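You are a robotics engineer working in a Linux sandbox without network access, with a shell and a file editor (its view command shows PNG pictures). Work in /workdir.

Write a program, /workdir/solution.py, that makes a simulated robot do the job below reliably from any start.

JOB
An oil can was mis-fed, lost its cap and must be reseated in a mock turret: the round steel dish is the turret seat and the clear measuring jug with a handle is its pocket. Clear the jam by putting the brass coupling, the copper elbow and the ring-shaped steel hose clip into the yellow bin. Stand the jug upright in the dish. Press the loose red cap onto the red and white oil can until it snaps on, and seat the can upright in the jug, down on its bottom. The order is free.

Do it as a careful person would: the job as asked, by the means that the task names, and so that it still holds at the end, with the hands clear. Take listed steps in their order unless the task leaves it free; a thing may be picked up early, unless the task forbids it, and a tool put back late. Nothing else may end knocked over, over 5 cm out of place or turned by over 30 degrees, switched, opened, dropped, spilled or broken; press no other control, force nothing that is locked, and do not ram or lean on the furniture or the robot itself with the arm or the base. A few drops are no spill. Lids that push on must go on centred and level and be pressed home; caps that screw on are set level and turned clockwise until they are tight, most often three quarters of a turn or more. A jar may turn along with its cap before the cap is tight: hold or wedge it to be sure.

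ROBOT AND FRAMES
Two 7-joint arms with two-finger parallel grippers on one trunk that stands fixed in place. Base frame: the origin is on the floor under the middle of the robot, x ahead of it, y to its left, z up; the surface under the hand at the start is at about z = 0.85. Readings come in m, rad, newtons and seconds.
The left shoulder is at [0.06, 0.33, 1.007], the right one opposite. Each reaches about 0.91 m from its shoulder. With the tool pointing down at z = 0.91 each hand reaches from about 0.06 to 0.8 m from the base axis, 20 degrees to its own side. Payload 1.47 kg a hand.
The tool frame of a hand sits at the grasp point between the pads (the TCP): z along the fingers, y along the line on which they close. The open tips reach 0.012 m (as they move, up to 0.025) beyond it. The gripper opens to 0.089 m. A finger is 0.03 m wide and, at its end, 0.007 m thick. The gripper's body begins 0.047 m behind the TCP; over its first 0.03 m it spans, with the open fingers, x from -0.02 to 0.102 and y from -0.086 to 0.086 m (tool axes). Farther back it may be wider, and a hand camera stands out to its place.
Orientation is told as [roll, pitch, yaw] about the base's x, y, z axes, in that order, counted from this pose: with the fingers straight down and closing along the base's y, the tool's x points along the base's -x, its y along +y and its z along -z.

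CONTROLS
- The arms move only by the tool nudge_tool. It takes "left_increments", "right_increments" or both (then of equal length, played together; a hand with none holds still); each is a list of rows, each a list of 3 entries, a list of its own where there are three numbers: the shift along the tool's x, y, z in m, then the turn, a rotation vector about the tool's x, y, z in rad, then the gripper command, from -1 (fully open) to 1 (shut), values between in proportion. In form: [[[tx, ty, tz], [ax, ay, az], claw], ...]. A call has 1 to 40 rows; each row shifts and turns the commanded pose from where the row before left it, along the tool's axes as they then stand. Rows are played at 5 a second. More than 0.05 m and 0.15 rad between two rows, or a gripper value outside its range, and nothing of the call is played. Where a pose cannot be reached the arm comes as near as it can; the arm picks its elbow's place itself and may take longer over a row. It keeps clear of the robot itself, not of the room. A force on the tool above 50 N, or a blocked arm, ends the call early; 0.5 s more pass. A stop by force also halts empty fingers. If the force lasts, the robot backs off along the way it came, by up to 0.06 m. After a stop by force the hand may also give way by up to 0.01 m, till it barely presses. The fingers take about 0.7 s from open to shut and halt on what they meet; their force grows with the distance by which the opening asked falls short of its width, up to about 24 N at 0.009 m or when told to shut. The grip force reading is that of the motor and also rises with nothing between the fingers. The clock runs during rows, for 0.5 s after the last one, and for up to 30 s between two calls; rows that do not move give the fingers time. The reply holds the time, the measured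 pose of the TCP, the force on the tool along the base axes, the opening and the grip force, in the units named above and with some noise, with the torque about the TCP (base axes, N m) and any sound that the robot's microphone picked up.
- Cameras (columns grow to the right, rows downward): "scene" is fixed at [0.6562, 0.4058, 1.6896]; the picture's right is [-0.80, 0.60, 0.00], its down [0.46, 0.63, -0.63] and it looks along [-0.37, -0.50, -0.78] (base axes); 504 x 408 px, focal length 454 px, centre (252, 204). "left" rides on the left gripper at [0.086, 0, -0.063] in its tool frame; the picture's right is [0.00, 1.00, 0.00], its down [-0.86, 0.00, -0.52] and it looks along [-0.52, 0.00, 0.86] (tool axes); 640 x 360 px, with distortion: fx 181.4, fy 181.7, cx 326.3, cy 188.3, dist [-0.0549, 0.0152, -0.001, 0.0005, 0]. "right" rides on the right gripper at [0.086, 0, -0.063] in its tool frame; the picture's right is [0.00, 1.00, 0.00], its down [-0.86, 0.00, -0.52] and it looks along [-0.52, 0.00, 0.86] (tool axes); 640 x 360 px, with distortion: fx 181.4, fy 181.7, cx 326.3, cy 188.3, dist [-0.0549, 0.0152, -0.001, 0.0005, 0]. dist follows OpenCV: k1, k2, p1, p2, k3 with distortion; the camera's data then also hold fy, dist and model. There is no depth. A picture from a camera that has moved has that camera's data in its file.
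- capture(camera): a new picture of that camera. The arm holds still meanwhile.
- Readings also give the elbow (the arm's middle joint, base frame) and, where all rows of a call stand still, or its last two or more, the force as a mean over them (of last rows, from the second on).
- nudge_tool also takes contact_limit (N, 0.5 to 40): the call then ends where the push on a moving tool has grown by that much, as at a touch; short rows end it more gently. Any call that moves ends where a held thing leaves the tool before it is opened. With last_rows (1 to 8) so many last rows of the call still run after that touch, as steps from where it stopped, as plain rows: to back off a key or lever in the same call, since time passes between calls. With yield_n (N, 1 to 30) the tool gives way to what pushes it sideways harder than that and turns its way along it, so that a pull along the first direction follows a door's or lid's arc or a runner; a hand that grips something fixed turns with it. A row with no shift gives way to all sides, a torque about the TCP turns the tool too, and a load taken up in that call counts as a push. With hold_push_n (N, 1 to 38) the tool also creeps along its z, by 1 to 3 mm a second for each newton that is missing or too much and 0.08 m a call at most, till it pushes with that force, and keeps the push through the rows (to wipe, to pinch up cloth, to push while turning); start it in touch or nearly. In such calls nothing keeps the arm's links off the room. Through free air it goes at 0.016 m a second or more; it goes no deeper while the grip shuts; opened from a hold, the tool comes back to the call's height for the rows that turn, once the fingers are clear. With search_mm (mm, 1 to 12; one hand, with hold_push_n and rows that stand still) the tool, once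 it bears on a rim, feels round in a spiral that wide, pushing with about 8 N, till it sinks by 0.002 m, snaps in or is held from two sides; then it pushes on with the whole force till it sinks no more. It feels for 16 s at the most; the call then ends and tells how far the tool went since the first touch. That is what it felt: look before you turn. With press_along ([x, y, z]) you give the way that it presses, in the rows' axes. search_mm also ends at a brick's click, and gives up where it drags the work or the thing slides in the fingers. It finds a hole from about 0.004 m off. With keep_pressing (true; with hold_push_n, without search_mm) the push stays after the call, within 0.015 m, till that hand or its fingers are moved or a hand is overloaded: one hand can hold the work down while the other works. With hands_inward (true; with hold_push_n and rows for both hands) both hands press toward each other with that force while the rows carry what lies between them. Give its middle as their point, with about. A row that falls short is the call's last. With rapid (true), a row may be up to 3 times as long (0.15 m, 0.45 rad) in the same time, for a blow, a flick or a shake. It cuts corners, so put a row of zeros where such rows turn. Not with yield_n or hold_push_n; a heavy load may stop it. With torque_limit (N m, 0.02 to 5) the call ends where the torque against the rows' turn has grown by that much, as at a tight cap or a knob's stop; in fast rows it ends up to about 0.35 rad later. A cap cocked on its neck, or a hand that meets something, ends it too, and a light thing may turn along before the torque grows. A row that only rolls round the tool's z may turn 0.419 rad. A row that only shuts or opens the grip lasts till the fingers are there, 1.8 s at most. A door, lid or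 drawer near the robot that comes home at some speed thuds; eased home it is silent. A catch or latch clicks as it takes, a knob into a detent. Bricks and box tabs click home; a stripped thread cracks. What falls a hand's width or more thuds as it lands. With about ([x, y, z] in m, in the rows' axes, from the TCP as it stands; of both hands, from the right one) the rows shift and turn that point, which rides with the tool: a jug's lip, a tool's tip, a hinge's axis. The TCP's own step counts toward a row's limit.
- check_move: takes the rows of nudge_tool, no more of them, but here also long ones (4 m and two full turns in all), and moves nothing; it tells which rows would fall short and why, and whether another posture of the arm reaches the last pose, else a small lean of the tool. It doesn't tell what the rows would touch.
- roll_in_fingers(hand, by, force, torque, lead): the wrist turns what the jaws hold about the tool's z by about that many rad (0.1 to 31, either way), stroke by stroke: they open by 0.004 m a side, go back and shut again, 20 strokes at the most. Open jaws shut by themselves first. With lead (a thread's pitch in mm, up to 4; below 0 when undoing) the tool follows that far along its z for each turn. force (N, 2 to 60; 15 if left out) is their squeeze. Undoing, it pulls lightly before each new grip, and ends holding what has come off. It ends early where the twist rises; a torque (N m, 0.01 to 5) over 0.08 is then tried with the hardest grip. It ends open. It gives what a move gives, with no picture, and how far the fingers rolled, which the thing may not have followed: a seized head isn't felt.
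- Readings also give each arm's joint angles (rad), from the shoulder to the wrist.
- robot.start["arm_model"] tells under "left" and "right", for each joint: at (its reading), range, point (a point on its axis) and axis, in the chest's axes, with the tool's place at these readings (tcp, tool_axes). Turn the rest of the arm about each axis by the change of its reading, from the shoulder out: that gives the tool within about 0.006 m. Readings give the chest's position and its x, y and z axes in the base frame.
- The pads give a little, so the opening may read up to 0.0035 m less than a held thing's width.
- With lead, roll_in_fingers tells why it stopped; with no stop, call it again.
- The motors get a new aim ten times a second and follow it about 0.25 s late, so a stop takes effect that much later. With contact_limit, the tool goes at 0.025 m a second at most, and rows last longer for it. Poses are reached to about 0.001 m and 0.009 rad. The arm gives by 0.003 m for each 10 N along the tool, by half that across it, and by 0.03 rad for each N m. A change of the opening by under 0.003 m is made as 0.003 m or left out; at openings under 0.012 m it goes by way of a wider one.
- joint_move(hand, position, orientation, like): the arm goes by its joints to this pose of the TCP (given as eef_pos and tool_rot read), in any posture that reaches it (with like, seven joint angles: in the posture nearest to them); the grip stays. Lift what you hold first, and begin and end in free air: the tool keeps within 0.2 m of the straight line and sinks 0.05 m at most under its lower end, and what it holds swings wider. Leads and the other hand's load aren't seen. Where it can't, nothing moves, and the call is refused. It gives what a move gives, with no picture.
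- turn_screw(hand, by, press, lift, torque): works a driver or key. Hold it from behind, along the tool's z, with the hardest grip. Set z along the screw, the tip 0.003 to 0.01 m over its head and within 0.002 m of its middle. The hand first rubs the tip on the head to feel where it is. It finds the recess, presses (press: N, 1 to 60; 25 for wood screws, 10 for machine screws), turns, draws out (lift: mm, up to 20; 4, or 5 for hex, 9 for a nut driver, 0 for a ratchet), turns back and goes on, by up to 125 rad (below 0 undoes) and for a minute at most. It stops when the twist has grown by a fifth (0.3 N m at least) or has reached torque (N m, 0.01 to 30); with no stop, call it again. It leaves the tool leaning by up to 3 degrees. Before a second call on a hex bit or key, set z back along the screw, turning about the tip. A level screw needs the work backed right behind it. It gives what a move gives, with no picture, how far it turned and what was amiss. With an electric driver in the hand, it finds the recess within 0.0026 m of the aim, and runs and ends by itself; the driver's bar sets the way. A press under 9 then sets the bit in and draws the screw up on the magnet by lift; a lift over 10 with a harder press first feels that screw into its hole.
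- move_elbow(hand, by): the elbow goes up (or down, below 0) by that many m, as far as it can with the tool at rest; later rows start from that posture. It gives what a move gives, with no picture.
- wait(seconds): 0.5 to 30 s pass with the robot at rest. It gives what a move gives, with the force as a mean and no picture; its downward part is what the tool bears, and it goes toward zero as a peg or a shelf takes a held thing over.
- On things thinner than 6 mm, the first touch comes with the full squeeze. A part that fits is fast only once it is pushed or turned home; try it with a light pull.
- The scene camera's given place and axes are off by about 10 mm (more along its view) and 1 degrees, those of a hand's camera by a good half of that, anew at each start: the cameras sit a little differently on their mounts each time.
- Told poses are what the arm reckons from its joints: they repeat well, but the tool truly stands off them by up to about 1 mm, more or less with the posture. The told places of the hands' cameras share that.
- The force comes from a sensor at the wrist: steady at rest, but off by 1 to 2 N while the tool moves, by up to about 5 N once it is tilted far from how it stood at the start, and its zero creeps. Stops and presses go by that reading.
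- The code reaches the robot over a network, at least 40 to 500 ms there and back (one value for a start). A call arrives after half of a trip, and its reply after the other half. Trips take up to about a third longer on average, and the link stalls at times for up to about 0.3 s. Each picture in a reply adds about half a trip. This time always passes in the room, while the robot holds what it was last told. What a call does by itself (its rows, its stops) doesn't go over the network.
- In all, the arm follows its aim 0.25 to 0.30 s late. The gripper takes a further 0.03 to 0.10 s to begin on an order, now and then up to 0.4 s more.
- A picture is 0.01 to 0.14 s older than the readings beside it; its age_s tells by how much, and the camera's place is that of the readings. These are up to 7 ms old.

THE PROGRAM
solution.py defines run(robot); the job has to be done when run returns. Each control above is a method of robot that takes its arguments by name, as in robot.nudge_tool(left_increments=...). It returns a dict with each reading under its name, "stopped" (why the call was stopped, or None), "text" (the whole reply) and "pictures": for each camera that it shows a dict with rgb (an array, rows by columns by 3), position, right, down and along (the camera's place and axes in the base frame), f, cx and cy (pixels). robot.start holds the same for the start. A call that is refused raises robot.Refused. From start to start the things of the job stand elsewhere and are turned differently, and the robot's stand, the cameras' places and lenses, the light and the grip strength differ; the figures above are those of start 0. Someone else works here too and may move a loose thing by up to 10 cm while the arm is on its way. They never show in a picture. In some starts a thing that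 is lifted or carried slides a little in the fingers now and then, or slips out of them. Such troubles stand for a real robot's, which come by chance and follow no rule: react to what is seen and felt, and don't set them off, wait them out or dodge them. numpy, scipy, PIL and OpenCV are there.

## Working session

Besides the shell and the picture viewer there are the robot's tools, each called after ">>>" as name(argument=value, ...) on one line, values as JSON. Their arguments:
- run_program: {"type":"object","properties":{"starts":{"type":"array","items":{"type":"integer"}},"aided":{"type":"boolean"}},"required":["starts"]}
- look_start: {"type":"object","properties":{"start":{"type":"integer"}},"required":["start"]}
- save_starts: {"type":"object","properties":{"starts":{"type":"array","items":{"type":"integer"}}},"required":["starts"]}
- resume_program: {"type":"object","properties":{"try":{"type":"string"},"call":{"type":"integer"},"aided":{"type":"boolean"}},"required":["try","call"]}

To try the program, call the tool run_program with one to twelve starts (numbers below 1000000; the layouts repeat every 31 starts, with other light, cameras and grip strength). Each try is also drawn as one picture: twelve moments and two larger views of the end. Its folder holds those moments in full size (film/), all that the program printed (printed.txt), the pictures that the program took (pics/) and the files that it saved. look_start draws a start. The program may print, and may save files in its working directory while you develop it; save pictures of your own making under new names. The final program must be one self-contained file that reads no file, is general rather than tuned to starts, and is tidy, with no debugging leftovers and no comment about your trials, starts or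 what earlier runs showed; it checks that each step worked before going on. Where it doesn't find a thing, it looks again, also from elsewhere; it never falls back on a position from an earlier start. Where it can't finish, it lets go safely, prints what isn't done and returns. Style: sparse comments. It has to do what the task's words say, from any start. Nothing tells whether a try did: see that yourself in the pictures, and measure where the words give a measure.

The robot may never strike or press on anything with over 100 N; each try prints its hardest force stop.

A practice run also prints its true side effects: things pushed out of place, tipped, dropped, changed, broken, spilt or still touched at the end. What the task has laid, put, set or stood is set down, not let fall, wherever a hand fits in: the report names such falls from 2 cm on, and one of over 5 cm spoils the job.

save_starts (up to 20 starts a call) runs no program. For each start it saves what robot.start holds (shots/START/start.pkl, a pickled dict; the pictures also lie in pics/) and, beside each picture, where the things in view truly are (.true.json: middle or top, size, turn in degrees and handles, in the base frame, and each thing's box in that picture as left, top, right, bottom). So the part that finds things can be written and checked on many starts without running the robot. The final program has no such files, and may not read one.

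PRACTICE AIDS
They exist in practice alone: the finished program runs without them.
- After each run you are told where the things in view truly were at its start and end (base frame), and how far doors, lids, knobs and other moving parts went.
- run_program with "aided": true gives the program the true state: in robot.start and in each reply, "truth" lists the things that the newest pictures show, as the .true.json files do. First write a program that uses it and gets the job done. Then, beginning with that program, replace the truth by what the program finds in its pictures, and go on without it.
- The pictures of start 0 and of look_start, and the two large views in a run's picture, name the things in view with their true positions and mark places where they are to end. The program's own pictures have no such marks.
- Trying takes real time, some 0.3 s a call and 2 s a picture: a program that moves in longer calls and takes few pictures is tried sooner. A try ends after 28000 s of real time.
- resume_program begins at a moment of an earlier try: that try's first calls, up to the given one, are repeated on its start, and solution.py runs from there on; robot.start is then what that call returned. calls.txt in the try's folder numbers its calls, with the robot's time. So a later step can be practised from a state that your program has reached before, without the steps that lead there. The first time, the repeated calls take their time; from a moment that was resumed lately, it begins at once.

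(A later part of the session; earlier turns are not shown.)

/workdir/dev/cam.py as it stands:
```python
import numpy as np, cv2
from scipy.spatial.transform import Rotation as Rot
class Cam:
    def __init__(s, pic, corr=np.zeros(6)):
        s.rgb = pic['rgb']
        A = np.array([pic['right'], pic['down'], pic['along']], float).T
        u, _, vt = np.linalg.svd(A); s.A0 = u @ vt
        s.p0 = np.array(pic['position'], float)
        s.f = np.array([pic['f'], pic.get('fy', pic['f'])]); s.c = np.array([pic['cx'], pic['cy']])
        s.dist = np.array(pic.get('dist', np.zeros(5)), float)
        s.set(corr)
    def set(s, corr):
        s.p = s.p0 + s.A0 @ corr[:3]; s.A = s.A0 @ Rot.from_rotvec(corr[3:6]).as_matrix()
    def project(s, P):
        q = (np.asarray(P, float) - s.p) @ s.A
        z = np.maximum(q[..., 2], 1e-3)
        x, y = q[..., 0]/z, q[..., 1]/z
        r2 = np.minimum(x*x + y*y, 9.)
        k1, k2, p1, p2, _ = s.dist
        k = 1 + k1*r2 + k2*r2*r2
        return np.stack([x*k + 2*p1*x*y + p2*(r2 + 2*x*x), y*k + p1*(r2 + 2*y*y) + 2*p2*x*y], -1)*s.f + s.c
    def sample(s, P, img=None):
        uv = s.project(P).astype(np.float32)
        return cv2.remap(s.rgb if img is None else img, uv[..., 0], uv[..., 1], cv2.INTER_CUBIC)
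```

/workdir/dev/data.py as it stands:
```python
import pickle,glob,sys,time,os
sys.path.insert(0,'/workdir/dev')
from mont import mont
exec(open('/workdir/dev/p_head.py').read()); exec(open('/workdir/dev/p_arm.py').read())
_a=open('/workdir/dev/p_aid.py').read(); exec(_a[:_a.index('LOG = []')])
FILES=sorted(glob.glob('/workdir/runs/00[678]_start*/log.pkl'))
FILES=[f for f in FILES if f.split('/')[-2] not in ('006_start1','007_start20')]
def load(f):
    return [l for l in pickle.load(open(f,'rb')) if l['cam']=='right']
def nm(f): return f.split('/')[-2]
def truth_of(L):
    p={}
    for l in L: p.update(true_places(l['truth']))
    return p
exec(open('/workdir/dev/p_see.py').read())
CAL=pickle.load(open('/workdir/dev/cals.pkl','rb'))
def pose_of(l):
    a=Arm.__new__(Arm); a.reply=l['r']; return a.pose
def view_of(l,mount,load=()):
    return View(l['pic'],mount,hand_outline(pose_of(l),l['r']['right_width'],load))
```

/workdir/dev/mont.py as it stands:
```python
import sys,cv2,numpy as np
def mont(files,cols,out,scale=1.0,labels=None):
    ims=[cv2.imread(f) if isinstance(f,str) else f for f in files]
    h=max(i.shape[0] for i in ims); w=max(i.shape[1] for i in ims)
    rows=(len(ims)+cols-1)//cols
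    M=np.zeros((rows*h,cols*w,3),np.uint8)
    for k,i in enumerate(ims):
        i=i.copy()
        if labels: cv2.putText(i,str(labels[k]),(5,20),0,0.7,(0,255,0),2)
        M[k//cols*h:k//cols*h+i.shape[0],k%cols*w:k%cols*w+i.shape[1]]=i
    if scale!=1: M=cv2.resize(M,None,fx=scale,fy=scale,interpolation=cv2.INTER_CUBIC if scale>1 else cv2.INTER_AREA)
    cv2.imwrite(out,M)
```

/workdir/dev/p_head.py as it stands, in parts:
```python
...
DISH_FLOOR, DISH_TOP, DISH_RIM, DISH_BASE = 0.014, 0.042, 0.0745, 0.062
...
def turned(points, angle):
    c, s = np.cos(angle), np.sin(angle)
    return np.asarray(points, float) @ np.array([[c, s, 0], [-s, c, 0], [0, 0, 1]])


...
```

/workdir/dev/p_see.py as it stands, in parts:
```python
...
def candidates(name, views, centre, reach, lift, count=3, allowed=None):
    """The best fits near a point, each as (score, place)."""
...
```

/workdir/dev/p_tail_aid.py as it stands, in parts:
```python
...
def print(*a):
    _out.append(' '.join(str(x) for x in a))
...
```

```bash
cd /workdir/dev; cat p_see.py; cat cal1.py
```

```text
# ---------------------------------------------------------------- seeing

# Hue, its spread and the least saturation.
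COLOURS = {"red": (-2, 10, 0.25), "copper": (22, 8, 0.2), "brass": (56, 11, 0.15), "yellow": (46, 8, 0.5)}


def circle(radius):
    return radius * np.exp(2j * np.pi * np.arange(int(12000 * radius)) / int(12000 * radius))


def path(*corners):
    """A line through corners given in mm. Points of a plane are complex numbers."""
    return np.concatenate([np.linspace(a, b, int(2 * abs(b - a)) + 1, endpoint=False)
                           for a, b in zip(corners, corners[1:])]) / 1000


def direction(line):
    return np.exp(1j * np.angle(np.gradient(line)))


def patch(colour, z, line, margin):
    """A coloured shape with an anticlockwise outline."""
    inward = 1j * margin * direction(line)
    return [(colour, z, np.concatenate([line + inward, line + 2.5 * inward]), 1.0), (colour, z, line - inward, -1.0)]


ELBOW_OUTLINE = path(36.5 - 12.5j, 36.5 + 12.5j, 12.5 + 12.5j, 12.5 + 36.5j, -12.5 + 36.5j, -11 + 8j, -6 - 2j, -2 - 6j, 8 - 11j, 36.5 - 12.5j)
COUPLING_OUTLINE = path(26 - 14.5j, 26 + 14.5j, 10 + 14.5j, 9 + 11j, -9 + 11j, -10 + 14.5j, -26 + 14.5j,
                        -26 - 14.5j, -10 - 14.5j, -9 - 11j, 9 - 11j, 10 - 14.5j, 26 - 14.5j)
BIN_END, BIN_SIDE = path(-70j, 70j), path(-112, 112)
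JUG_LIP = circle(JUG_RIM) * (1 + 0.2 * np.exp(-(np.angle(-circle(JUG_RIM)) / 0.3) ** 2))
HANDLE_BAR = 0.65 * circle(0.012).real + 1j * circle(0.012).imag

# What a thing looks like, as level lines: edge or colour, height, line, weight.
SHAPES = {
    "cap": patch("red", 0.03, circle(CAN_RADIUS + 0.002), 0.009),
    "dish": [("edge", DISH_TOP, circle(DISH_RIM), 1), ("edge", 0.013, circle(0.0635), 1)],
    "bin": [*[("edge", z, BIN_SIDE + side * half, 0.5) for side in (-1j, 1j) for z, half in ((BIN_TOP, BIN_WIDTH), (0.002, 0.0705))],
            *[("yellow", BIN_TOP, BIN_SIDE + side * half, weight) for side in (-1j, 1j) for half, weight in ((0.068, 0.7), (0.08, -0.3))],
            ("edge", BIN_TOP, BIN_END - BIN_LENGTH, 0.5), ("edge", BIN_TOP, BIN_END + BIN_LENGTH, -0.4),
            ("edge", BIN_FRONT, BIN_END + BIN_LENGTH, 0.5), ("edge", BIN_FRONT, BIN_END - BIN_LENGTH, -0.2),
            ("yellow", BIN_TOP, BIN_END - 0.11, 0.5), ("yellow", BIN_TOP, BIN_END - 0.123, -0.3),
            ("yellow", BIN_FRONT, BIN_END + 0.11, 0.5), ("yellow", BIN_FRONT, BIN_END + 0.123, -0.3)],
    "jug": [("edge", JUG_TOP, JUG_LIP, 1.5), ("edge", 0.001, circle(JUG_BASE), 1),
            ("edge", 0.133, path(62 + 10.5j, 92 + 10.5j, 99 + 4j, 99 - 4j, 92 - 10.5j, 62 - 10.5j), 0.4),
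            *[("edge", z, middle + size * HANDLE_BAR, 0.2) for z, middle, size in ((0.03, 0.0935, 0.85), (0.06, 0.094, 1), (0.09, 0.096, 1.05))]],
    "can": [("edge", 0.126, circle(0.032), 1.2), ("edge", 0.15, circle(0.013), 0.4), ("edge", 0.16, circle(0.008), 0.5),
            *[("edge", z, circle(0.0335), 0.4) for z in (0.003, 0.06, 0.1)]],
    "beaker": [("edge", 0.097, circle(0.0345), 1), ("edge", 0.003, circle(0.033), 0.4)],
    "clip": [("edge", 0.009, circle(0.0208), 1), ("edge", 0.003, circle(0.0225), 0.4), ("edge", 0.003, circle(0.0187), 0.4),
             ("edge", 0.009, path(21 + 12j, 29 + 12j, 29 - 12j, 21 - 12j), 0.3), ("edge", 0.003, circle(0.012), -0.4),
             ("copper", 0.003, circle(0.012), -0.3), ("copper", 0.003, circle(0.04), 0.3)],
    "elbow": [("edge", 0.0125, ELBOW_OUTLINE, 1), *patch("copper", 0.0125, ELBOW_OUTLINE, 0.004)],
    "coupling": [("edge", 0.0135, COUPLING_OUTLINE, 1), *patch("brass", 0.0135, COUPLING_OUTLINE, 0.004)],
}
# The turns tried first, in degrees, and the finer ones added to the best.
TURNS = {"bin": (range(0, 360, 6), [*range(-4, 5), *range(176, 185)]), "jug": ([0], range(0, 360, 4)),
         "clip": ([0], range(0, 360, 10)), "elbow": (range(0, 360, 15), range(-14, 15, 2)),
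         "coupling": (range(0, 180, 15), range(-14, 15, 2))}


class View:
    """A picture of the hand camera. The mount is the error in its told place and axes."""

    def __init__(self, picture, mount, hand):
        self.picture, self.hand = picture, hand
        rgb = picture["rgb"].astype(np.float32)
        top = rgb.max(-1)
        grey = rgb[(rgb.min(-1) > 0.65 * top) & (top > 50) & (top < 235)]
        rgb = cv2.GaussianBlur(rgb / np.median(grey / grey.mean(1, keepdims=True), 0), (0, 0), 0.7)
        hue, saturation, self.brightness = cv2.split(cv2.cvtColor(rgb, cv2.COLOR_RGB2HSV))
        self.redness = rgb[..., 0] - rgb[..., 1]
        self.fields = {name: np.exp(-(((hue - middle + 180) % 360 - 180) / spread) ** 4)
                       * np.clip((saturation - least) / 0.15, 0, 1) * np.clip(self.brightness / 20 - 1, 0, 1) * 2 - 1
                       for name, (middle, spread, least) in COLOURS.items()}
        slope = np.stack(np.gradient(rgb.mean(-1))[::-1], -1)
        energy = (slope ** 2).sum(-1)
        self.fields["edge"] = slope / np.sqrt(cv2.GaussianBlur(energy, (0, 0), 3) + 2 * np.median(energy))[..., None]
        self.remount(mount)
        self.mask_hand()

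    def remount(self, mount):
        told = Rotation.from_matrix(np.array([self.picture[axis] for axis in ("right", "down", "along")]).T)
        self.position = self.picture["position"] + told.apply(mount[:3])
        self.axes = (told * Rotation.from_rotvec(mount[3:6])).as_matrix()

    def project(self, points):
        x, y, z = np.moveaxis((points - self.position.astype(points.dtype)) @ self.axes.astype(points.dtype), -1, 0)
        x, y = np.clip(x / np.maximum(z, 1e-3), -3, 3), np.clip(y / np.maximum(z, 1e-3), -3, 3)
        k1, k2, p1, p2 = map(float, self.picture["dist"][:4])
        r2 = x * x + y * y
        radial = 1 + k1 * r2 + k2 * r2 * r2 + 2 * p1 * y + 2 * p2 * x
        return np.stack([(x * radial + p2 * r2) * self.picture["f"] + self.picture["cx"],
                         (y * radial + p1 * r2) * self.picture["fy"] + self.picture["cy"]], -1)

    def mask_hand(self):
        self.clear = np.zeros(self.brightness.shape, np.float32)
        self.clear[3:-3, 3:-3] = 1
        for points in self.hand:
            cv2.fillConvexPoly(self.clear, cv2.convexHull(self.project(points).astype(np.int32)), 0)
        self.clear = cv2.erode(self.clear, np.ones((7, 7)))

    def flat(self, kind, points):
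        """A field laid out on a level grid, and its weight. Edges come as doubled angles."""
        pixels = self.project(points)
        rays = points - self.position.astype(np.float32)
        weight = cv2.remap(self.clear, pixels, None, cv2.INTER_NEAREST) * rays[..., 2] ** 2 / (rays ** 2).sum(-1)
        values = cv2.remap(self.fields[kind], pixels, None, cv2.INTER_LINEAR)
        if kind == "edge":
            along_x, along_y = ((values * change).sum(-1) for change in np.gradient(pixels, axis=(0, 1)))
            values = (along_x + 1j * along_y) ** 2 / (along_x ** 2 + along_y ** 2 + 1e-9) * (values ** 2).sum(-1)
        return values * weight, weight


def fused(views, kind, xs, ys, z):
    points = np.stack(np.broadcast_arrays(xs[:, None], ys, TABLE + z), -1).astype(np.float32)
    values, weights = map(sum, zip(*(view.flat(kind, points) for view in views)))
    return values / (weights + 0.05 * len(views))


def match(shape, views, centre, reach, cell, turns, lift=0.0):
    """How well the shape fits at each point of a grid, with the best of the turns."""
    half = int(max(abs(line).max() for _, _, line, _ in shape) / cell) + 2
    counts = np.broadcast_to(np.rint(np.divide(reach, cell)).astype(int), 2)
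    xs, ys = (middle + cell * np.arange(-count - half, count + half + 1) for middle, count in zip(centre, counts))
    size = fft.next_fast_len(len(xs)), fft.next_fast_len(len(ys))
    spectra = {layer: fft.fft2(gaussian_filter(fused(views, layer[0], xs, ys, layer[1] + lift), 0.8), size)
               for layer in {layer[:2] for layer in shape}}
    scores = []
    for turn in turns:
        total = 0
        for layer, spectrum in spectra.items():
            kernel = np.zeros((2 * half + 1, 2 * half + 1), np.complex64)
            for kind, _, line, weight in (entry for entry in shape if entry[:2] == layer):
                line = line * np.exp(1j * turn) / cell
                cells = np.rint([line.real, line.imag]).astype(int) + half
                np.add.at(kernel, tuple(cells), weight / len(line) * (-direction(line) ** 2 if kind == "edge" else 1))
            total = total + spectrum * fft.fft2(kernel, size).conj()
        scores.append(fft.ifft2(total).real[:2 * counts[0] + 1, :2 * counts[1] + 1])
    places = np.stack(np.broadcast_arrays(xs[half:-half, None], ys[half:-half], np.take(turns, np.argmax(scores, 0))), -1)
    return np.max(scores, 0) / sum(abs(entry[3]) for entry in shape), places


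def candidates(name, views, centre, reach, lift, count=3, allowed=None):
    """The best fits near a point, each as (score, place)."""
    rough, fine = (np.radians(turns) for turns in TURNS.get(name, ([0], [0])))
    cell = 0.002 if name == "bin" else 0.001
    scores, places = match(SHAPES[name], views, centre, reach, 2 * cell, rough, lift)
    if allowed:
        scores[~allowed(places[..., :2])] = -1
    found = []
    for _ in range(count):
        seed = places[np.unravel_index(scores.argmax(), scores.shape)]
        scores[np.linalg.norm(places[..., :2] - seed[:2], axis=-1) < 0.025] = -1
        close_scores, close = match(SHAPES[name], views, seed[:2], 6 * cell, cell, seed[2] + fine, lift)
        best = np.unravel_index(close_scores.argmax(), close_scores.shape)
        weights = np.maximum(close_scores - 0.9 * close_scores[best], 0) + 1e-9
        found.append((close_scores[best], np.array([*np.average(close[..., :2].reshape(-1, 2), 0, weights.ravel()), close[best][2]])))
    return sorted(found, key=lambda fit: -fit[0])


def hand_outline(pose, opening, load):
    """Convex pieces of the hand and its load, which hide what is behind them."""
    tip, inner = tip_depth(opening), opening / 2
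    pieces = [block((-0.021, 0.021), (-0.055, 0.055), (-0.045, -0.05), 0.02), *load]
    for side in (-1, 1):
        link = block((-0.014, 0.014), (inner + 0.002, inner + 0.011), (tip - 0.042, tip - 0.06), 0.02)
        pieces += [block((-0.015, 0.015), (side * inner, side * (inner + 0.008)), (tip, tip - 0.06), 0.03),
                   np.vstack([link, link + [0, 0.03, -0.033]]) * [1, side, 1]]
    return [piece @ axes_of(pose).T + pose[:3] for piece in pieces]
from data import *
from cam import Cam
from scipy.ndimage import map_coordinates
def cap_pts(x,y,r=0.033,h=0.0455,f=0.0045):
    prof=[(r,0)]+[(r-f+f*np.cos(t),h-f+f*np.sin(t)) for t in np.linspace(0,np.pi/2,5)]
    return np.vstack([ring(q,TABLE+z,72,(x,y)) for q,z in prof])
D=unit(np.linspace(0,2*np.pi,36,endpoint=False))
def field(rgb,mode):
    im=rgb.astype(np.float32)
    if mode=='lin': im=255*(im/255)**2.2
    if mode=='ratio': return cv2.GaussianBlur(200*(im[...,0]-im[...,1])/(im.sum(-1)/1.5+20),(0,0),0.7)
    return cv2.GaussianBlur(im[...,0]-im[...,1],(0,0),0.7)
def measure(c,P,reach):
    uv=c.project(P); e=uv[(uv@D.T).argmax(0)]
    s=np.arange(-reach,reach+.01,0.25)
    q=e[:,None]+s[None,:,None]*D[:,None]
    v=map_coordinates(c.g,[q[...,1],q[...,0]],order=1)
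    d=v[:,:-4]-v[:,4:]
    w=np.maximum(d-0.6*d.max(1,keepdims=True),0); off=(w*s[2:-2]).sum(1)/(w.sum(1)+1e-9)
    out=map_coordinates(c.rgb.max(-1),(e+(off+3)[:,None]*D).T[::-1],order=1)
    ok=(d.max(1)>c.thr)&(e[:,0]>8)&(e[:,0]<632)&(e[:,1]>8)&(e[:,1]<352)&(out>50)
    return (e*D).sum(1)+off, ok
def calib(L,idx,mode,xy,fixed=False,shape=()):
    cams=[Cam(L[i]['pic']) for i in idx]
    for c in cams: c.g=field(c.rgb,mode); c.thr=3 if mode=='lin' else 6
    p=np.array([0,0,0,0,0,0,*xy,0])
    for reach in (14,10,6,4,4):
        for c in cams: c.set(p[:6])
        M=[measure(c,cap_pts(*p[6:8],*shape),reach) for c in cams]
        def res(p):
            o=[]; P=cap_pts(*p[6:8],*shape)
            for c,(m,ok) in zip(cams,M):
                c.set(p[:6]); o.append(((c.project(P)@D.T).max(0)+p[8]-m)[ok])
            return np.concatenate(o+[p[:3]/0.02,p[3:6]/0.03]+([(p[6:8]-xy)/1e-4] if fixed else []))
        r=least_squares(res,p,loss='cauchy',f_scale=reach/12,x_scale=0.01); p=r.x
    return p,np.median(abs(r.fun)),[int(ok.sum()) for _,ok in M]
if __name__=='__main__':
  for mode in sys.argv[1:]:
    E=[]
    for f in FILES:
        L=load(f); xy=truth_of(L[:6])['cap'][:2]
        p,m,n=calib(L,range(6),mode,xy)
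        k=[i for i,l in enumerate(L) if l['tag']=='cap'][0]
        p2,m2,n2=calib(L,[*range(6),k],mode,xy)
        p3,m3,n3=calib(L,[*range(6),k,k+1],mode,xy)
        print(nm(f),np.round(p[:3]*1000,1),np.round(np.degrees(p[3:6]),2),'xy',np.round((p[6:8]-xy)*1000,1),'b %.2f res %.2f'%(p[8],m),n,'| d',np.round((p2-p)[:3]*1000,1),np.round((p3-p)[:3]*1000,1),'%.2f'%m3)
        E.append([*(p[6:8]-xy),*(p2-p)[:3],*(p3-p)[:3]])
    print(mode,np.round(np.mean(E,0)*1000,2),np.round(np.std(E,0)*1000,2))
```

```bash
cd /workdir/dev; cat data.py t2.py t4.py t5.py show.py mkcal.py lay.py
```

```text
import pickle,glob,sys,time,os
sys.path.insert(0,'/workdir/dev')
from mont import mont
exec(open('/workdir/dev/p_head.py').read()); exec(open('/workdir/dev/p_arm.py').read())
_a=open('/workdir/dev/p_aid.py').read(); exec(_a[:_a.index('LOG = []')])
FILES=sorted(glob.glob('/workdir/runs/00[678]_start*/log.pkl'))
FILES=[f for f in FILES if f.split('/')[-2] not in ('006_start1','007_start20')]
def load(f):
    return [l for l in pickle.load(open(f,'rb')) if l['cam']=='right']
def nm(f): return f.split('/')[-2]
def truth_of(L):
    p={}
    for l in L: p.update(true_places(l['truth']))
    return p
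exec(open('/workdir/dev/p_see.py').read())
CAL=pickle.load(open('/workdir/dev/cals.pkl','rb'))
def pose_of(l):
    a=Arm.__new__(Arm); a.reply=l['r']; return a.pose
def view_of(l,mount,load=()):
    return View(l['pic'],mount,hand_outline(pose_of(l),l['r']['right_width'],load))
from data import *
names=sys.argv[1].split(','); mode=sys.argv[2]
def report(n,pk,T):
    if n not in T: return '%s ? %s %.2f/%.2f'%(n,np.round(pk[0][1][:2],2),pk[0][0],pk[1][0])
    e=pk[0][1]-T[n]; k=2 if n=='coupling' else 1
    other=[p[0] for p in pk[1:] if np.linalg.norm(p[1][:2]-pk[0][1][:2])>0.015]+[0]
    bad=np.hypot(*e[:2])>0.006 or n in TURNS and abs(wrap(e[2]*k))/k>0.35
    return '%s %4.1f %4.1f%s %.2f/%.2f%s'%(n[:4],e[0]*1000,e[1]*1000,'%4d'%np.degrees(wrap(e[2]*k)/k) if n in TURNS else '',pk[0][0],other[0],'!!' if bad else '  ')
for f in FILES:
    L=load(f); out=[]; t=time.time()
    if mode=='s':
        V=[view_of(l,CAL[nm(f)]) for l in L[:6]]; T=truth_of(L[::-1]); T.update(truth_of(L[:6]))
    for n in names:
        lift=DISH_FLOOR if n in('elbow','coupling') else 0
        if mode=='s': pk=candidates(n,V,(0.53,-0.17),(0.32,0.55),lift)
        else:
            i=[i for i,l in enumerate(L) if l['tag']==n][0]; l=L[i]; T=truth_of(L[:i+1]); p=pose_of(l)
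            ld=[(np.vstack([ring(0.034,-0.02),ring(0.034,0.03)]))] if n=='can' else []
            pk=candidates(n,[view_of(l,CAL[nm(f)],ld)],T[n][:2]+[0.0113,-0.0076],0.12,lift)
        out.append(report(n,pk,T))
    print(nm(f)[9:].ljust(3),*out,'%.1fs'%(time.time()-t),flush=True)
from data import *
n=sys.argv[1]; zs=eval(sys.argv[2]); hx,hy,res=eval(sys.argv[3]); kind=sys.argv[4]; which=sys.argv[5]
xs=np.arange(-hx,hx,res); ys=np.arange(-hy,hy,res)
acc={z:[0,0] for z in zs}
for f in FILES:
    L=load(f); T=truth_of(L[::-1]); T.update(truth_of(L[:6]))
    ls=(L[:6] if 's' in which else [])+([l for l in L if l['tag']==n][:1] if 'h' in which else [])
    lift=DISH_FLOOR if n in ('elbow','coupling') else 0
    for l in ls:
        v=view_of(l,CAL[nm(f)])
        for z in zs:
            P=placed(np.stack(np.broadcast_arrays(xs[:,None],ys,z+lift),-1),T[n]).astype(np.float32)
            a,w=v.flat(kind,P); acc[z][0]=acc[z][0]+a; acc[z][1]=acc[z][1]+w
ims=[]
for z in zs:
    m=(acc[z][0]/(acc[z][1]+1e-3)).T[::-1]
    if kind=='edge':
        im=cv2.cvtColor(np.stack([np.angle(m)%(2*np.pi)*180/np.pi,0*m.real+0.6,np.clip(abs(m)*float(sys.argv[6]),0,1)],-1).astype(np.float32),cv2.COLOR_HSV2BGR)*255
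    else: im=np.repeat((m*127+127)[...,None],3,-1)
    k=600/im.shape[1]; im=cv2.resize(im.astype(np.uint8),None,fx=k,fy=k,interpolation=cv2.INTER_LINEAR)
    g=0.02 if hx>0.06 else 0.01
    for x in np.arange(-0.2,0.2,g):
        for y in np.arange(-0.2,0.2,g): cv2.circle(im,(int((x+hx+res/2)/res*k),int((hy-y-res/2)/res*k)),2 if abs(x)<1e-6 or abs(y)<1e-6 else 1,(0,255,0),-1)
    ims.append(im)
mont(ims,3,'m1.png',labels=zs)
from data import *
ims=[]
g=np.arange(-0.05,0.05,0.0007)
for f in FILES[:10]:
    L=load(f); V=[view_of(l,CAL[nm(f)]) for l in L[:6]]; T=truth_of(L[::-1]); T.update(truth_of(L[:6]))
    pk=candidates('clip',V,(0.53,-0.17),(0.32,0.55),0)
    false=[p for s,p in pk if np.linalg.norm(p[:2]-T['clip'][:2])>0.01][0]
    for p in (T['clip'],false):
        P=placed(np.stack(np.broadcast_arrays(g[None,:],-g[:,None],0.006),-1),[p[0],p[1],0]).astype(np.float32)
        for v in V:
            ims.append(cv2.remap(v.picture['rgb'],v.project(P),None,cv2.INTER_CUBIC)[...,::-1].copy())
mont(ims,12,'m1.png',1.1)
import sys,pickle,numpy as np
sys.path.insert(0,'/workdir/dev')
from mont import mont
L=pickle.load(open(sys.argv[1],'rb'))
idx=eval(sys.argv[2]) if len(sys.argv)>2 else range(len(L))
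idx=[i for i in idx if i<len(L)]
mont([np.ascontiguousarray(L[i]['pic']['rgb'][...,::-1]) for i in idx],int(sys.argv[3]) if len(sys.argv)>3 else 3,'/workdir/dev/m1.png',labels=[f"{i} {L[i].get('tag','')}" for i in idx])
print(len(L),[ (i,l.get('tag')) for i,l in enumerate(L)])
from cal1 import *
C=pickle.load(open('cals.pkl','rb')) if os.path.exists('cals.pkl') else {}
for f in FILES:
    if nm(f) in C: continue
    L=load(f); xy=truth_of(L[:6])['cap'][:2]
    k=[i for i,l in enumerate(L) if l['tag']=='cap'][0]
    C[nm(f)]=calib(L,[*range(6),k],'rg',xy)[0][:6]
pickle.dump(C,open('cals.pkl','wb'))
import json,glob,numpy as np,pickle
exec(open('p_head.py').read()); exec(open('p_arm.py').read()); exec(open('p_aid.py').read())
def things_of(s):
    th={}
    for f in sorted(glob.glob(f'/workdir/shots/{s}/pics/*.true.json')):
        for t in json.load(open(f))['things']: th[(t['name'],tuple(t['centre']))]=t
    return list(th.values())
if __name__=='__main__':
  for s in range(31):
    if s==26: continue
    th=things_of(s); p=true_places(th)
    def f(n): return '%s(%.2f,%.2f,%4d)'%(n,p[n][0],p[n][1],np.degrees(wrap(p[n][2]))) if n in p else n+'(?)'.ljust(16)
    bot=[t['centre'][:2] for t in th if t['name']=='washing-up liquid']
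    print(s,*[f(n) for n in ('bin','dish','clip','jug','can','cap','beaker')],bot,'bear',int(np.degrees(bearing(p['bin']))) if 'bin' in p else '')
```

```bash
cd /workdir/dev; python t2.py clip,elbow,coupling,jug,can,cap,dish,bin h 2>&1 | tail -25; python lay.py
```

```text
0   clip  0.3  0.9   6 0.71/0.27   elbo -0.3 -1.6   0 0.65/0.43   coup  0.2 -3.7   1 0.30/0.27   jug  0.1 -0.0   0 0.92/0.32   can -0.7  0.4 1.10/0.27   cap -3.8  2.3 0.93/0.61   dish -0.3 -0.3 1.75/0.62   bin  0.5 -0.1   0 0.50/0.38   2.0s
14  clip -0.4 -1.6   3 0.58/0.20   elbo  2.9 -4.8   0 0.59/0.42   coup -2.3 -3.2   0 0.59/0.29   jug  0.7 -0.4   0 1.02/0.22   can -0.0 -1.3 0.63/0.31   cap -2.5  0.1 0.86/0.49   dish  0.4 -1.9 1.41/0.54   bin -0.4 -2.8   0 0.50/0.37   2.0s
2   clip -0.8  0.5   6 0.60/0.30   elbo  3.3  0.6   0 0.61/0.47   coup  0.2  4.4   1 0.65/0.28   jug  0.1 -0.8   0 0.83/0.29   can -0.4  0.4 1.01/0.25   cap -0.1  3.1 0.79/0.63   dish -0.1 -0.0 1.51/0.48   bin -1.1 -0.7   0 0.55/0.44   2.0s
1   clip  0.0 -0.6   5 0.67/0.18   elbo  0.9 -1.8  -4 0.61/0.35   coup -1.7 -0.6   0 0.61/0.28   jug  0.6 -1.0   2 0.77/0.29   can  0.3 -0.7 0.99/0.21   cap -4.3  2.2 0.93/0.51   dish  0.6 -0.6 1.67/0.48   bin  0.6 -1.4   0 0.64/0.43   2.0s
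10  clip  0.2 -1.6   8 0.75/0.23   elbo  3.7 -9.5   0 0.57/0.32!! coup -0.5 -3.0  -1 0.55/0.28   jug  1.0 -1.0  -1 0.89/0.35   can  0.9 -1.0 1.09/0.32   cap -3.2  3.0 0.87/0.56   dish  0.3 -1.2 1.73/0.63   bin -1.3 -2.7  -1 0.51/0.35   2.0s
12  clip -0.2 -0.3  50 0.57/0.28!! elbo  4.1 -0.6  -6 0.63/0.46   coup -1.6  3.4   0 0.62/0.30   jug  0.8 -1.4   2 0.86/0.38   can -0.2 -0.6 0.97/0.18   cap -0.3  0.2 0.92/0.51   dish  0.6 -0.1 1.52/0.44   bin  0.9 -0.2   0 0.66/0.43   2.0s
3   clip  0.9 -0.1   9 0.61/0.26   elbo -0.7  1.4  -8 0.54/0.43   coup -2.8  1.1  -1 0.59/0.30   jug  0.3 -0.3 157 0.57/0.24!! can -1.6  0.5 0.99/0.27   cap -2.8 -2.3 0.90/0.62   dish -0.5  0.3 1.04/0.41   bin  0.2 -1.5  -2 0.51/0.37   2.0s
4   clip -1.1 -0.6   8 0.57/0.27   elbo -0.7 -1.9  -4 0.63/0.32   coup -2.1  1.4  -1 0.63/0.27   jug  0.5  0.4   0 0.65/0.24   can -0.7 -0.1 0.99/0.34   cap  0.1 -2.9 0.88/0.55   dish  0.8  0.2 0.96/0.32   bin  0.5 -0.7   0 0.62/0.43   2.1s
6   clip  0.7  2.0 163 0.63/0.25!! elbo  2.7  2.2   0 0.53/0.44   coup -1.7  3.3   0 0.63/0.31   jug  0.5  0.5  22 0.55/0.24!! can -0.4  2.4 1.09/0.22   cap -2.5 -0.6 0.91/0.61   dish  0.5  0.6 0.87/0.39   bin  1.4  1.0   0 0.64/0.46   2.0s
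8   clip  0.5 -1.6   4 0.64/0.23   elbo  0.8 -6.5   0 0.60/0.43!! coup -4.0 -0.6   1 0.67/0.28   jug  0.7 -0.4 173 0.81/0.38!! can  0.3 -0.3 1.07/0.32   cap -0.5  2.4 0.78/0.55   dish  0.8 -0.1 1.58/0.69   bin  0.6  0.5   0 0.62/0.45   2.1s
20  clip  1.0 -0.4   4 0.32/0.23   elbo  0.1  0.5  -2 0.78/0.43   coup  0.6 -3.2   0 0.50/0.31   jug  0.6 -0.7   0 0.83/0.29   can -0.4  0.6 1.00/0.33   cap  0.9 -1.9 0.90/0.58   dish  0.6 -1.1 1.12/0.48   bin -0.1 -1.3   0 0.59/0.45   2.1s
38  clip  0.6 -0.2  10 0.70/0.23   elbo  3.0 -0.0  -2 0.64/0.45   coup -0.6  4.2   0 0.63/0.30   jug  1.7 -0.2   0 0.84/0.36   can  0.2 -0.8 0.97/0.24   cap -1.4 -2.2 0.89/0.64   dish  0.4 -0.1 1.70/0.58   bin -0.7 -0.8   0 0.64/0.45   2.1s
39  clip  0.7 -0.2   4 0.54/0.22   elbo  0.7 -1.6   0 0.66/0.46   coup -4.0  0.3   1 0.69/0.26   jug -0.1  0.1 173 0.73/0.31!! can -0.7 -0.2 1.01/0.22   cap  1.7  3.1 0.84/0.52   dish  0.2 -0.4 1.45/0.57   bin  0.0  1.1   0 0.57/0.41   2.2s
40  clip  0.4 -0.7   6 0.74/0.26   elbo  0.7  1.5   0 0.49/0.42   coup -1.5  0.1   0 0.54/0.31   jug  0.4  0.3   0 0.85/0.36   can -0.7  0.8 0.98/0.32   cap -0.7 -1.5 0.86/0.59   dish -0.0 -0.9 1.76/0.68   bin -0.2 -2.1   0 0.52/0.39   2.0s
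42  clip  0.5  0.1  13 0.64/0.30   elbo  0.2 -5.1   0 0.65/0.47   coup  1.1 -2.3   5 0.35/0.20   jug  1.4 -0.4   0 0.68/0.34   can  0.6 -1.3 1.08/0.27   cap  1.6 -0.8 0.84/0.52   dish  1.4  0.9 0.93/0.44   bin  1.7 -1.6   0 0.60/0.40   2.1s
44  clip -1.0  0.4   9 0.76/0.32   elbo  0.5 -0.5  -2 0.68/0.46   coup -3.5 -1.0  -1 0.61/0.33   jug -1.0  0.8   0 0.94/0.28   can -0.7  1.4 1.16/0.46   cap -2.3  3.7 0.85/0.60   dish -0.6  0.2 1.50/0.51   bin  0.4 -0.8   0 0.54/0.38   2.0s
46  clip  0.5  0.5   9 0.65/0.25   elbo  1.2 -1.0   0 0.59/0.35   coup -4.3  2.4   0 0.63/0.28   jug -0.5  0.5   1 0.86/0.24   can -0.5  0.9 0.94/0.44   cap -3.4  4.0 0.78/0.61   dish -0.1 -0.6 1.37/0.59   bin  0.3  0.5   0 0.62/0.43   2.0s
47  clip  0.3  1.3   4 0.61/0.36   elbo -0.8 -2.6  -2 0.71/0.37   coup -1.8  0.4   0 0.51/0.24   jug -1.9  0.8 175 0.71/0.17!! can -0.5  0.5 0.96/0.26   cap -0.3 -1.4 0.88/0.61   dish -0.1  0.5 1.06/0.43   bin  0.6  0.6   0 0.63/0.44   1.9s
48  clip -0.1  0.7  10 0.67/0.34   elbo -0.7 -0.1  -2 0.66/0.38   coup  0.3 -4.8  -1 0.57/0.31   jug -0.1 -1.2   0 0.66/0.23   can -1.2 -0.8 0.98/0.27   cap -1.5 -3.1 0.91/0.59   dish  0.4 -1.6 1.09/0.45   bin -0.2 -0.3   0 0.66/0.47   1.8s
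49  clip  1.4  0.2-178 0.66/0.31!! elbo -0.9  1.4  -2 0.65/0.50   coup  0.4 -4.0   0 0.50/0.28   jug  1.1  0.9 -45 0.82/0.32!! can  0.4  1.2 1.06/0.28   cap -0.5  3.2 0.91/0.58   dish  0.9  0.8 1.88/0.70   bin  1.6 -1.4   0 0.50/0.35   1.8s
0 bin(0.42,-0.51,   0) dish(0.34,-0.32,   0) clip(0.51,-0.24, -96) jug(0.45,0.10, -24) can(0.57,-0.15, 155) cap(0.36,-0.05,   0) beaker(?)              [[0.67, -0.01]] bear -26
1 bin(0.30,-0.35,  95) dish(0.33,-0.12,   0) clip(0.55,-0.25, 124) jug(0.31,0.16,   9) can(0.48,0.13, -79) cap(0.31,0.00,   0) beaker(?)              [] bear -4
2 bin(0.35,-0.49,   0) dish(0.33,-0.28,  90) clip(0.49,-0.33,-176) jug(0.32,0.14,   6) can(0.53,-0.25, -88) cap(0.36,-0.10,   0) beaker(?)              [[0.67, -0.06]] bear -28
3 bin(0.47,-0.44,   0) dish(0.46,-0.23,-167) clip(0.63,-0.19,  71) jug(0.45,0.13,-105) can(0.51,-0.04,  81) cap(0.36,-0.05,   0) beaker(?)              [[0.67, -0.01]] bear -15
4 bin(0.42,-0.49,   0) dish(0.39,-0.26, -18) clip(0.57,-0.26, 101) jug(0.45,0.12, -63) can(0.54,-0.18,  99) cap(0.41,-0.10,   0) beaker(?)              [] bear -24
5 bin(0.37,-0.57, -75) dish(0.37,-0.33, 166) clip(0.58,-0.35,  36) jug(0.40,0.13, 132) can(0.49,-0.09,  58) cap(0.36,-0.10,   0) beaker(?)              [[0.67, -0.06]] bear -37
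6 bin(0.38,-0.56,  95) dish(0.34,-0.31, 140) clip(0.53,-0.41, 176) jug(0.41,0.17,-115) can(0.55,-0.16,-141) cap(0.36,-0.05,   0) beaker(?)              [] bear -35
7 bin(0.47,-0.45,   0) dish(0.39,-0.24, 109) clip(0.60,-0.28, -40) jug(0.42,0.21, 176) can(0.58,-0.08, -68) cap(0.41,-0.10,   0) beaker(?)              [[0.72, -0.06]] bear -15
8 bin(0.35,-0.59,  75) dish(0.40,-0.30,   0) clip(0.59,-0.40,-165) jug(0.48,0.09,  99) can(0.59,-0.05, 168) cap(0.36,-0.05,   0) beaker(?)              [[0.67, -0.01]] bear -41
9 bin(0.42,-0.43,   0) dish(0.34,-0.24, 158) clip(0.49,-0.20,-107) jug(0.35,0.14, -96) can(0.47,0.01, -89) cap(0.36,-0.10,   0) beaker(?)              [[0.67, -0.06]] bear -15
10 bin(0.31,-0.61,   4) dish(0.33,-0.37,-151) clip(0.53,-0.47, -88) jug(0.44,0.18, -79) can(0.40,-0.04,  11) cap(0.31,-0.05,   0) beaker(?)              [[0.62, -0.01]] bear -48
11 bin(0.37,-0.44,   0) dish(0.32,-0.25, -13) clip(0.54,-0.29,-153) jug(0.40,0.09,  11) can(0.46,-0.05,  99) cap(0.36,-0.05,   0) beaker(?)              [] bear -19
12 bin(0.39,-0.58,-116) dish(0.40,-0.33, 107) clip(0.56,-0.35, -11) jug(0.50,0.05,  13) can(0.69,-0.43,-150) cap(0.41,-0.10,   0) beaker(?)              [] bear -37
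13 bin(0.37,-0.44,   0) dish(0.33,-0.20,  15) clip(0.47,-0.26,   0) jug(0.36,0.13, -49) can(0.51,-0.18,  85) cap(0.36,-0.05,   0) beaker(?)              [] bear -19
14 bin(0.57,-0.46,   0) dish(0.56,-0.27,  52) clip(0.76,-0.39, 155) jug(0.48,0.08, -88) can(0.71,-0.00,  68) cap(0.51,-0.10,   0) beaker(?)              [] bear -14
15 bin(0.38,-0.56,  99) dish(0.37,-0.27, -17) clip(0.57,-0.29, 119) jug(0.45,0.17, -57) can(0.56,-0.04, 149) cap(0.36,-0.05,   0) beaker(?)              [[0.67, -0.01]] bear -35
16 bin(0.34,-0.49,   0) dish(0.37,-0.29,   2) clip(0.50,-0.23,  45) jug(0.28,0.15, -79) can(0.60,-0.30, -22) cap(0.31,-0.10,   0) beaker(?)              [[0.62, -0.06]] bear -30
17 bin(0.42,-0.49,   0) dish(0.43,-0.30, -84) clip(0.58,-0.34, -40) jug(0.55,0.00,  78) can(0.58,-0.15, 114) cap(0.41,-0.10,   0) beaker(?)              [] bear -24
18 bin(0.37,-0.44,   0) dish(0.37,-0.25, -94) clip(0.55,-0.15, -92) jug(0.35,0.19, 140) can(0.54,-0.04, 121) cap(0.36,-0.05,   0) beaker(?)              [] bear -19
19 bin(0.42,-0.51,   0) dish(0.33,-0.28,-144) clip(0.50,-0.32, -98) jug(0.31,0.11, -97) can(0.63,-0.20,  59) cap(0.36,-0.05,   0) beaker(?)              [[0.67, -0.01]] bear -25
20 bin(0.32,-0.40, -83) dish(0.38,-0.18, -91) clip(0.45,-0.36,  76) jug(0.48,0.17,-103) can(0.59,-0.12, -34) cap(0.36,-0.05,   0) beaker(?)              [] bear -14
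21 bin(0.37,-0.46,  96) dish(0.39,-0.21,   0) clip(0.54,-0.27,  38) jug(0.45,0.14, 165) can(0.50,-0.02,  18) cap(0.36,-0.05,   0) beaker(?)              [] bear -23
22 bin(0.42,-0.51,   0) dish(0.37,-0.22,  54) clip(0.55,-0.26, -61) jug(0.45,0.07, 179) can(0.57,-0.38,  15) cap(0.36,-0.05,   0) beaker(?)              [[0.67, -0.01]] bear -26
23 bin(0.37,-0.44,   0) dish(0.33,-0.20,-165) clip(0.48,-0.25,-142) jug(0.38,0.22, -38) can(0.56,-0.06, 173) cap(0.36,-0.05,   0) beaker(?)              [[0.67, -0.01]] bear -19
24 bin(0.37,-0.44,   0) dish(0.34,-0.25,   0) clip(0.50,-0.27, -87) jug(0.30,0.05,  38) can(0.60,-0.24, -83) cap(0.31,-0.10,   0) beaker(?)              [[0.62, -0.06]] bear -19
25 bin(0.38,-0.58, -82) dish(0.44,-0.31, -93) clip(0.59,-0.44, -52) jug(0.47,0.09, -52) can(0.61,-0.18,  40) cap(0.36,-0.05,   0) beaker(?)              [[0.67, -0.01]] bear -38
27 bin(0.37,-0.49,   0) dish(0.38,-0.26,  81) clip(0.55,-0.41, 172) jug(0.40,0.17,-173) can(0.53,0.01, 170) cap(0.36,-0.10,   0) beaker(?)              [[0.67, -0.06]] bear -27
28 bin(0.30,-0.49,  77) dish(0.34,-0.24,   0) clip(0.52,-0.36,  -3) jug(0.37,0.09, 150) can(0.45,-0.11, -58) cap(0.31,-0.10,   0) beaker(?)              [[0.62, -0.06]] bear -34
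29 bin(0.40,-0.45,   4) dish(0.45,-0.18,  -2) clip(0.61,-0.30,   9) jug(0.42,0.20, -45) can(0.58,-0.04, -53) cap(0.36,-0.05,   0) beaker(?)              [[0.67, -0.01]] bear -20
30 bin(0.37,-0.44,   0) dish(0.37,-0.26,-168) clip(0.51,-0.16,   6) jug(0.40,0.10, 145) can(0.58,-0.04, -26) cap(0.36,-0.05,   0) beaker(?)              [[0.67, -0.01]] bear -19
```

```bash
cd /workdir/dev; ls ../runs; python show.py ../runs/008_start49/log.pkl "range(0,12)" 3
```

```text
003_start5
004_start5
005_start0
005_start1
005_start14
006_start0
006_start1
006_start14
006_start2
007_start1
007_start10
007_start12
007_start20
007_start3
007_start4
007_start6
007_start8
008_start20
008_start38
008_start39
008_start40
008_start42
008_start44
008_start46
008_start47
008_start48
008_start49
31 [(0, 'survey'), (1, 'survey'), (2, 'survey'), (3, 'survey'), (4, 'survey'), (5, 'survey'), (6, 'clip'), (7, 'bin'), (8, 'elbow'), (9, 'bin'), (10, 'coupling'), (11, 'bin'), (12, 'jug'), (13, 'can cap dish'), (14, ''), (15, 'survey'), (16, 'survey'), (17, 'survey'), (18, 'survey'), (19, 'survey'), (20, 'survey'), (21, 'jug'), (22, 'can cap dish'), (23, 'dish'), (24, 'jug dish'), (25, 'cap'), (26, ''), (27, 'can'), (28, ''), (29, 'jug'), (30, '')]
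```

View /workdir/dev/m1.png

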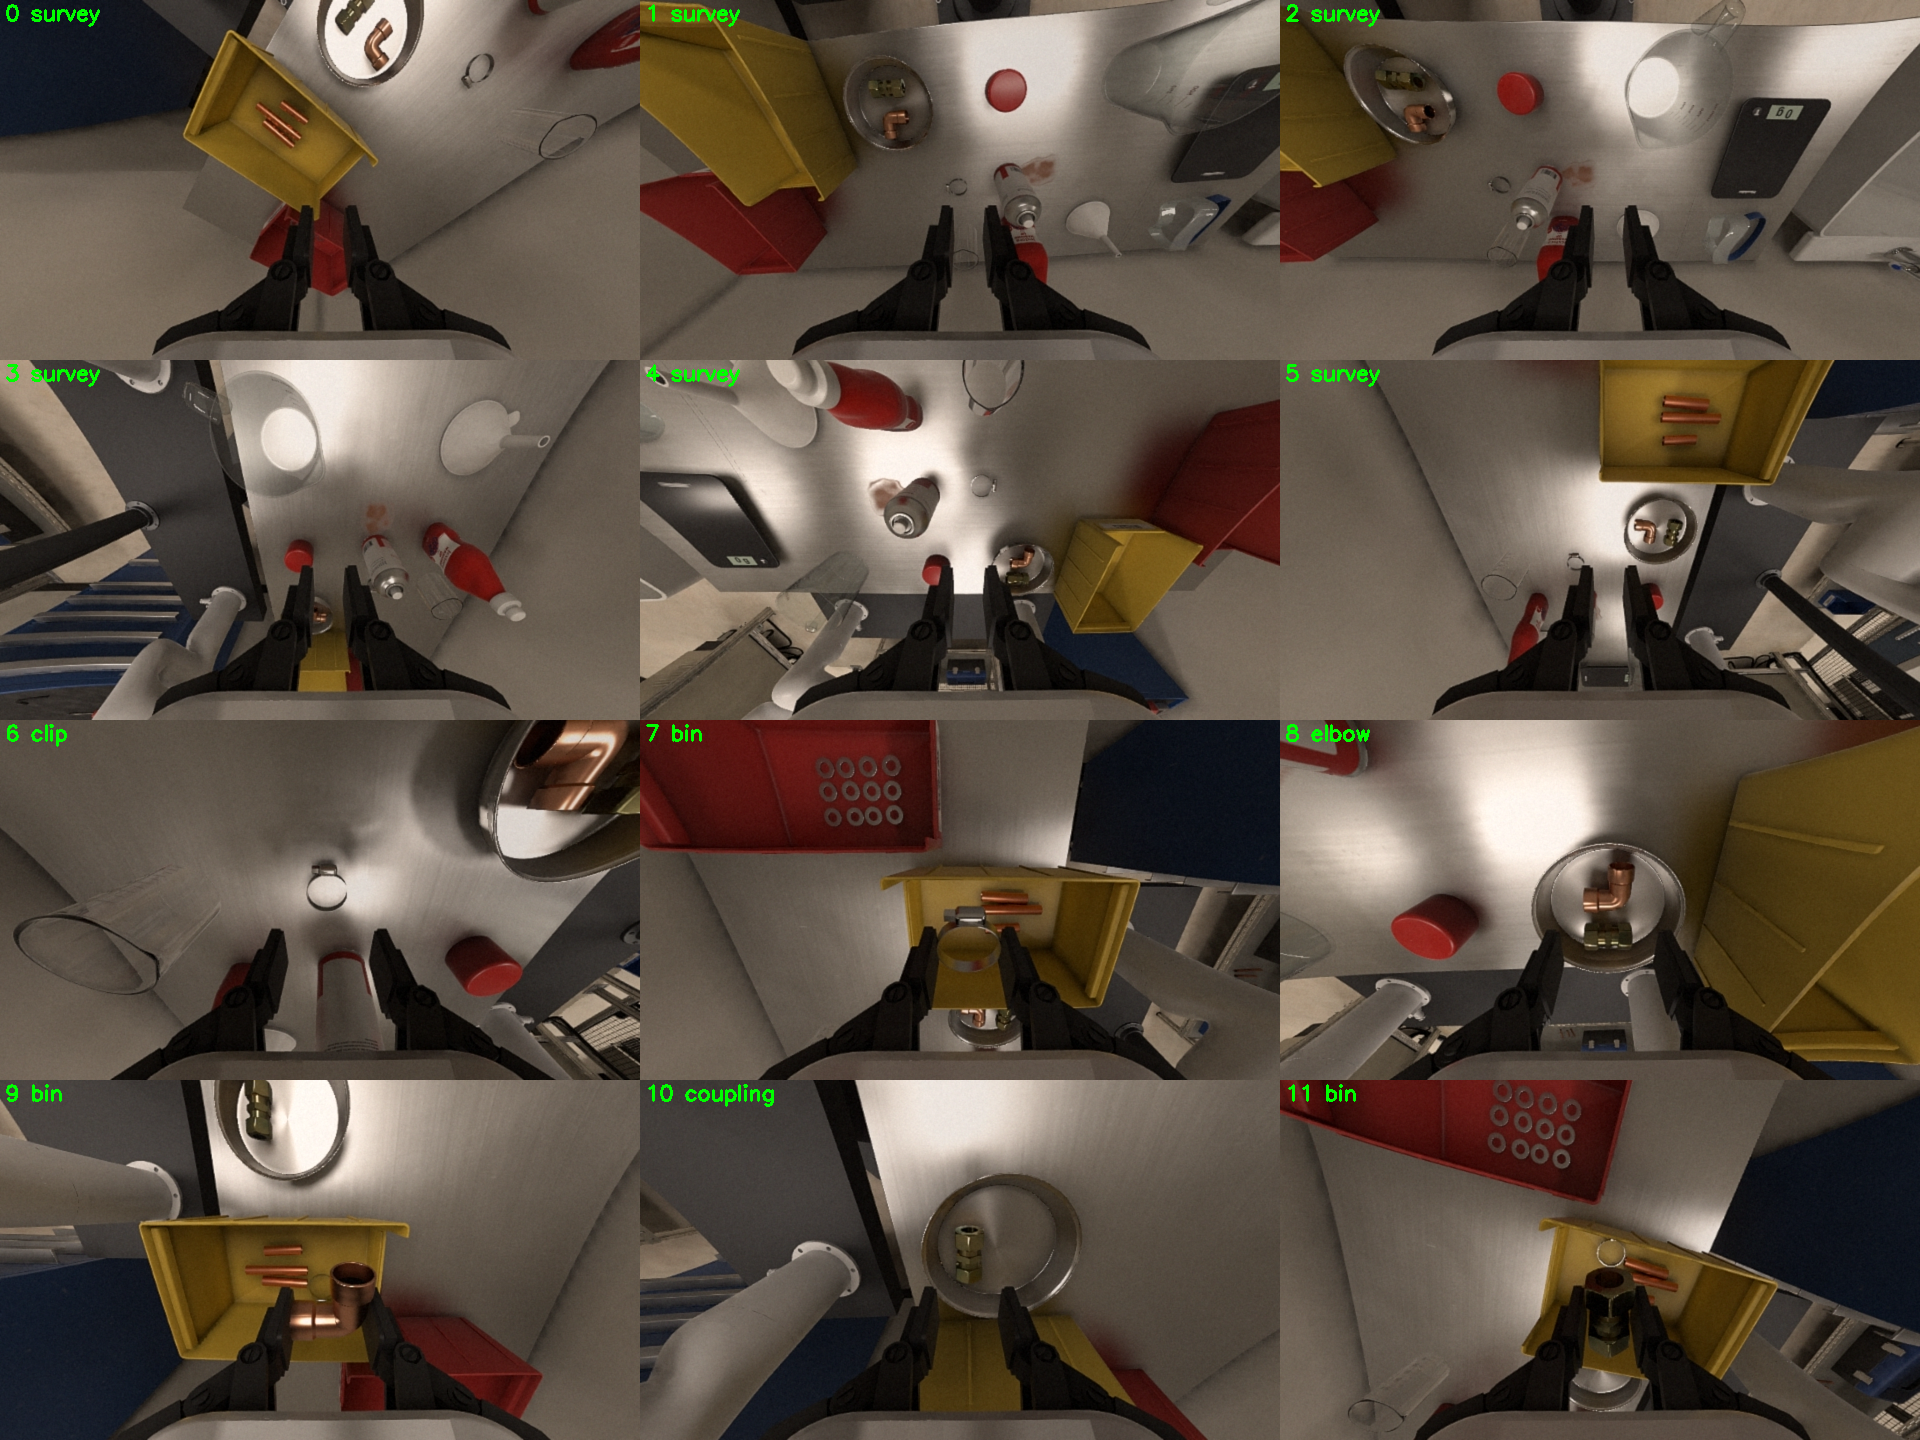

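```bash
cd /workdir/dev; python show.py ../runs/008_start49/log.pkl "[12,13,14,23,24,25,26,27,28,29,30]" 3 >/dev/null
cat > t6.py <<'E'
from data import *
n=sys.argv[1]
for dz in eval(sys.argv[2]):
    E=[];S=[]
    for f in FILES:
        L=load(f); i=[i for i,l in enumerate(L) if l['tag']==n][0]; l=L[i]; T=truth_of(L[:i+1]); p=pose_of(l)
        lift=DISH_FLOOR if n in('elbow','coupling') else 0
        pk=candidates(n,[view_of(l,CAL[nm(f)])],T[n][:2]+[0.0113,-0.0076],0.03,lift+dz,1)
        e=turned(pk[0][1]-T[n],-p[3]); E.append(e[:2]*1000); S.append(pk[0][0])
    print(n,dz,np.round(np.mean(E,0),1),np.round(np.std(E,0),1),np.round(np.abs(E).max(0),1),np.round([np.mean(S),np.min(S)],2))
E
python t6.py elbow "[0,.003,.006]"; python t6.py coupling "[0,.003,.006,.009]"; python t6.py cap "[0,.004]"
```

```text
elbow 0 [ 1.9 -0.2] [3.1 1. ] [10.1  2. ] [0.62 0.49]
elbow 0.003 [ 3.2 -0.1] [3.1 1.1] [12.8  2.1] [0.61 0.49]
elbow 0.006 [ 4.5 -0. ] [3.2 1.3] [15.4  2.7] [0.61 0.51]
coupling 0 [-3.1 -0. ] [1.4 1. ] [4.8 2.4] [0.57 0.3 ]
coupling 0.003 [-1.8  0.1] [1.5 0.9] [3.5 2.1] [0.57 0.36]
coupling 0.006 [-0.5  0.1] [1.3 0.8] [3.2 2.1] [0.57 0.4 ]
coupling 0.009 [0.8 0.1] [1.2 0.8] [4.  2.1] [0.57 0.43]
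cap 0 [-2.5  0.7] [1.4 1.3] [5.1 3.1] [0.87 0.78]
cap 0.004 [0.  0.7] [1.4 1.2] [3.2 2.6] [0.88 0.79]
```

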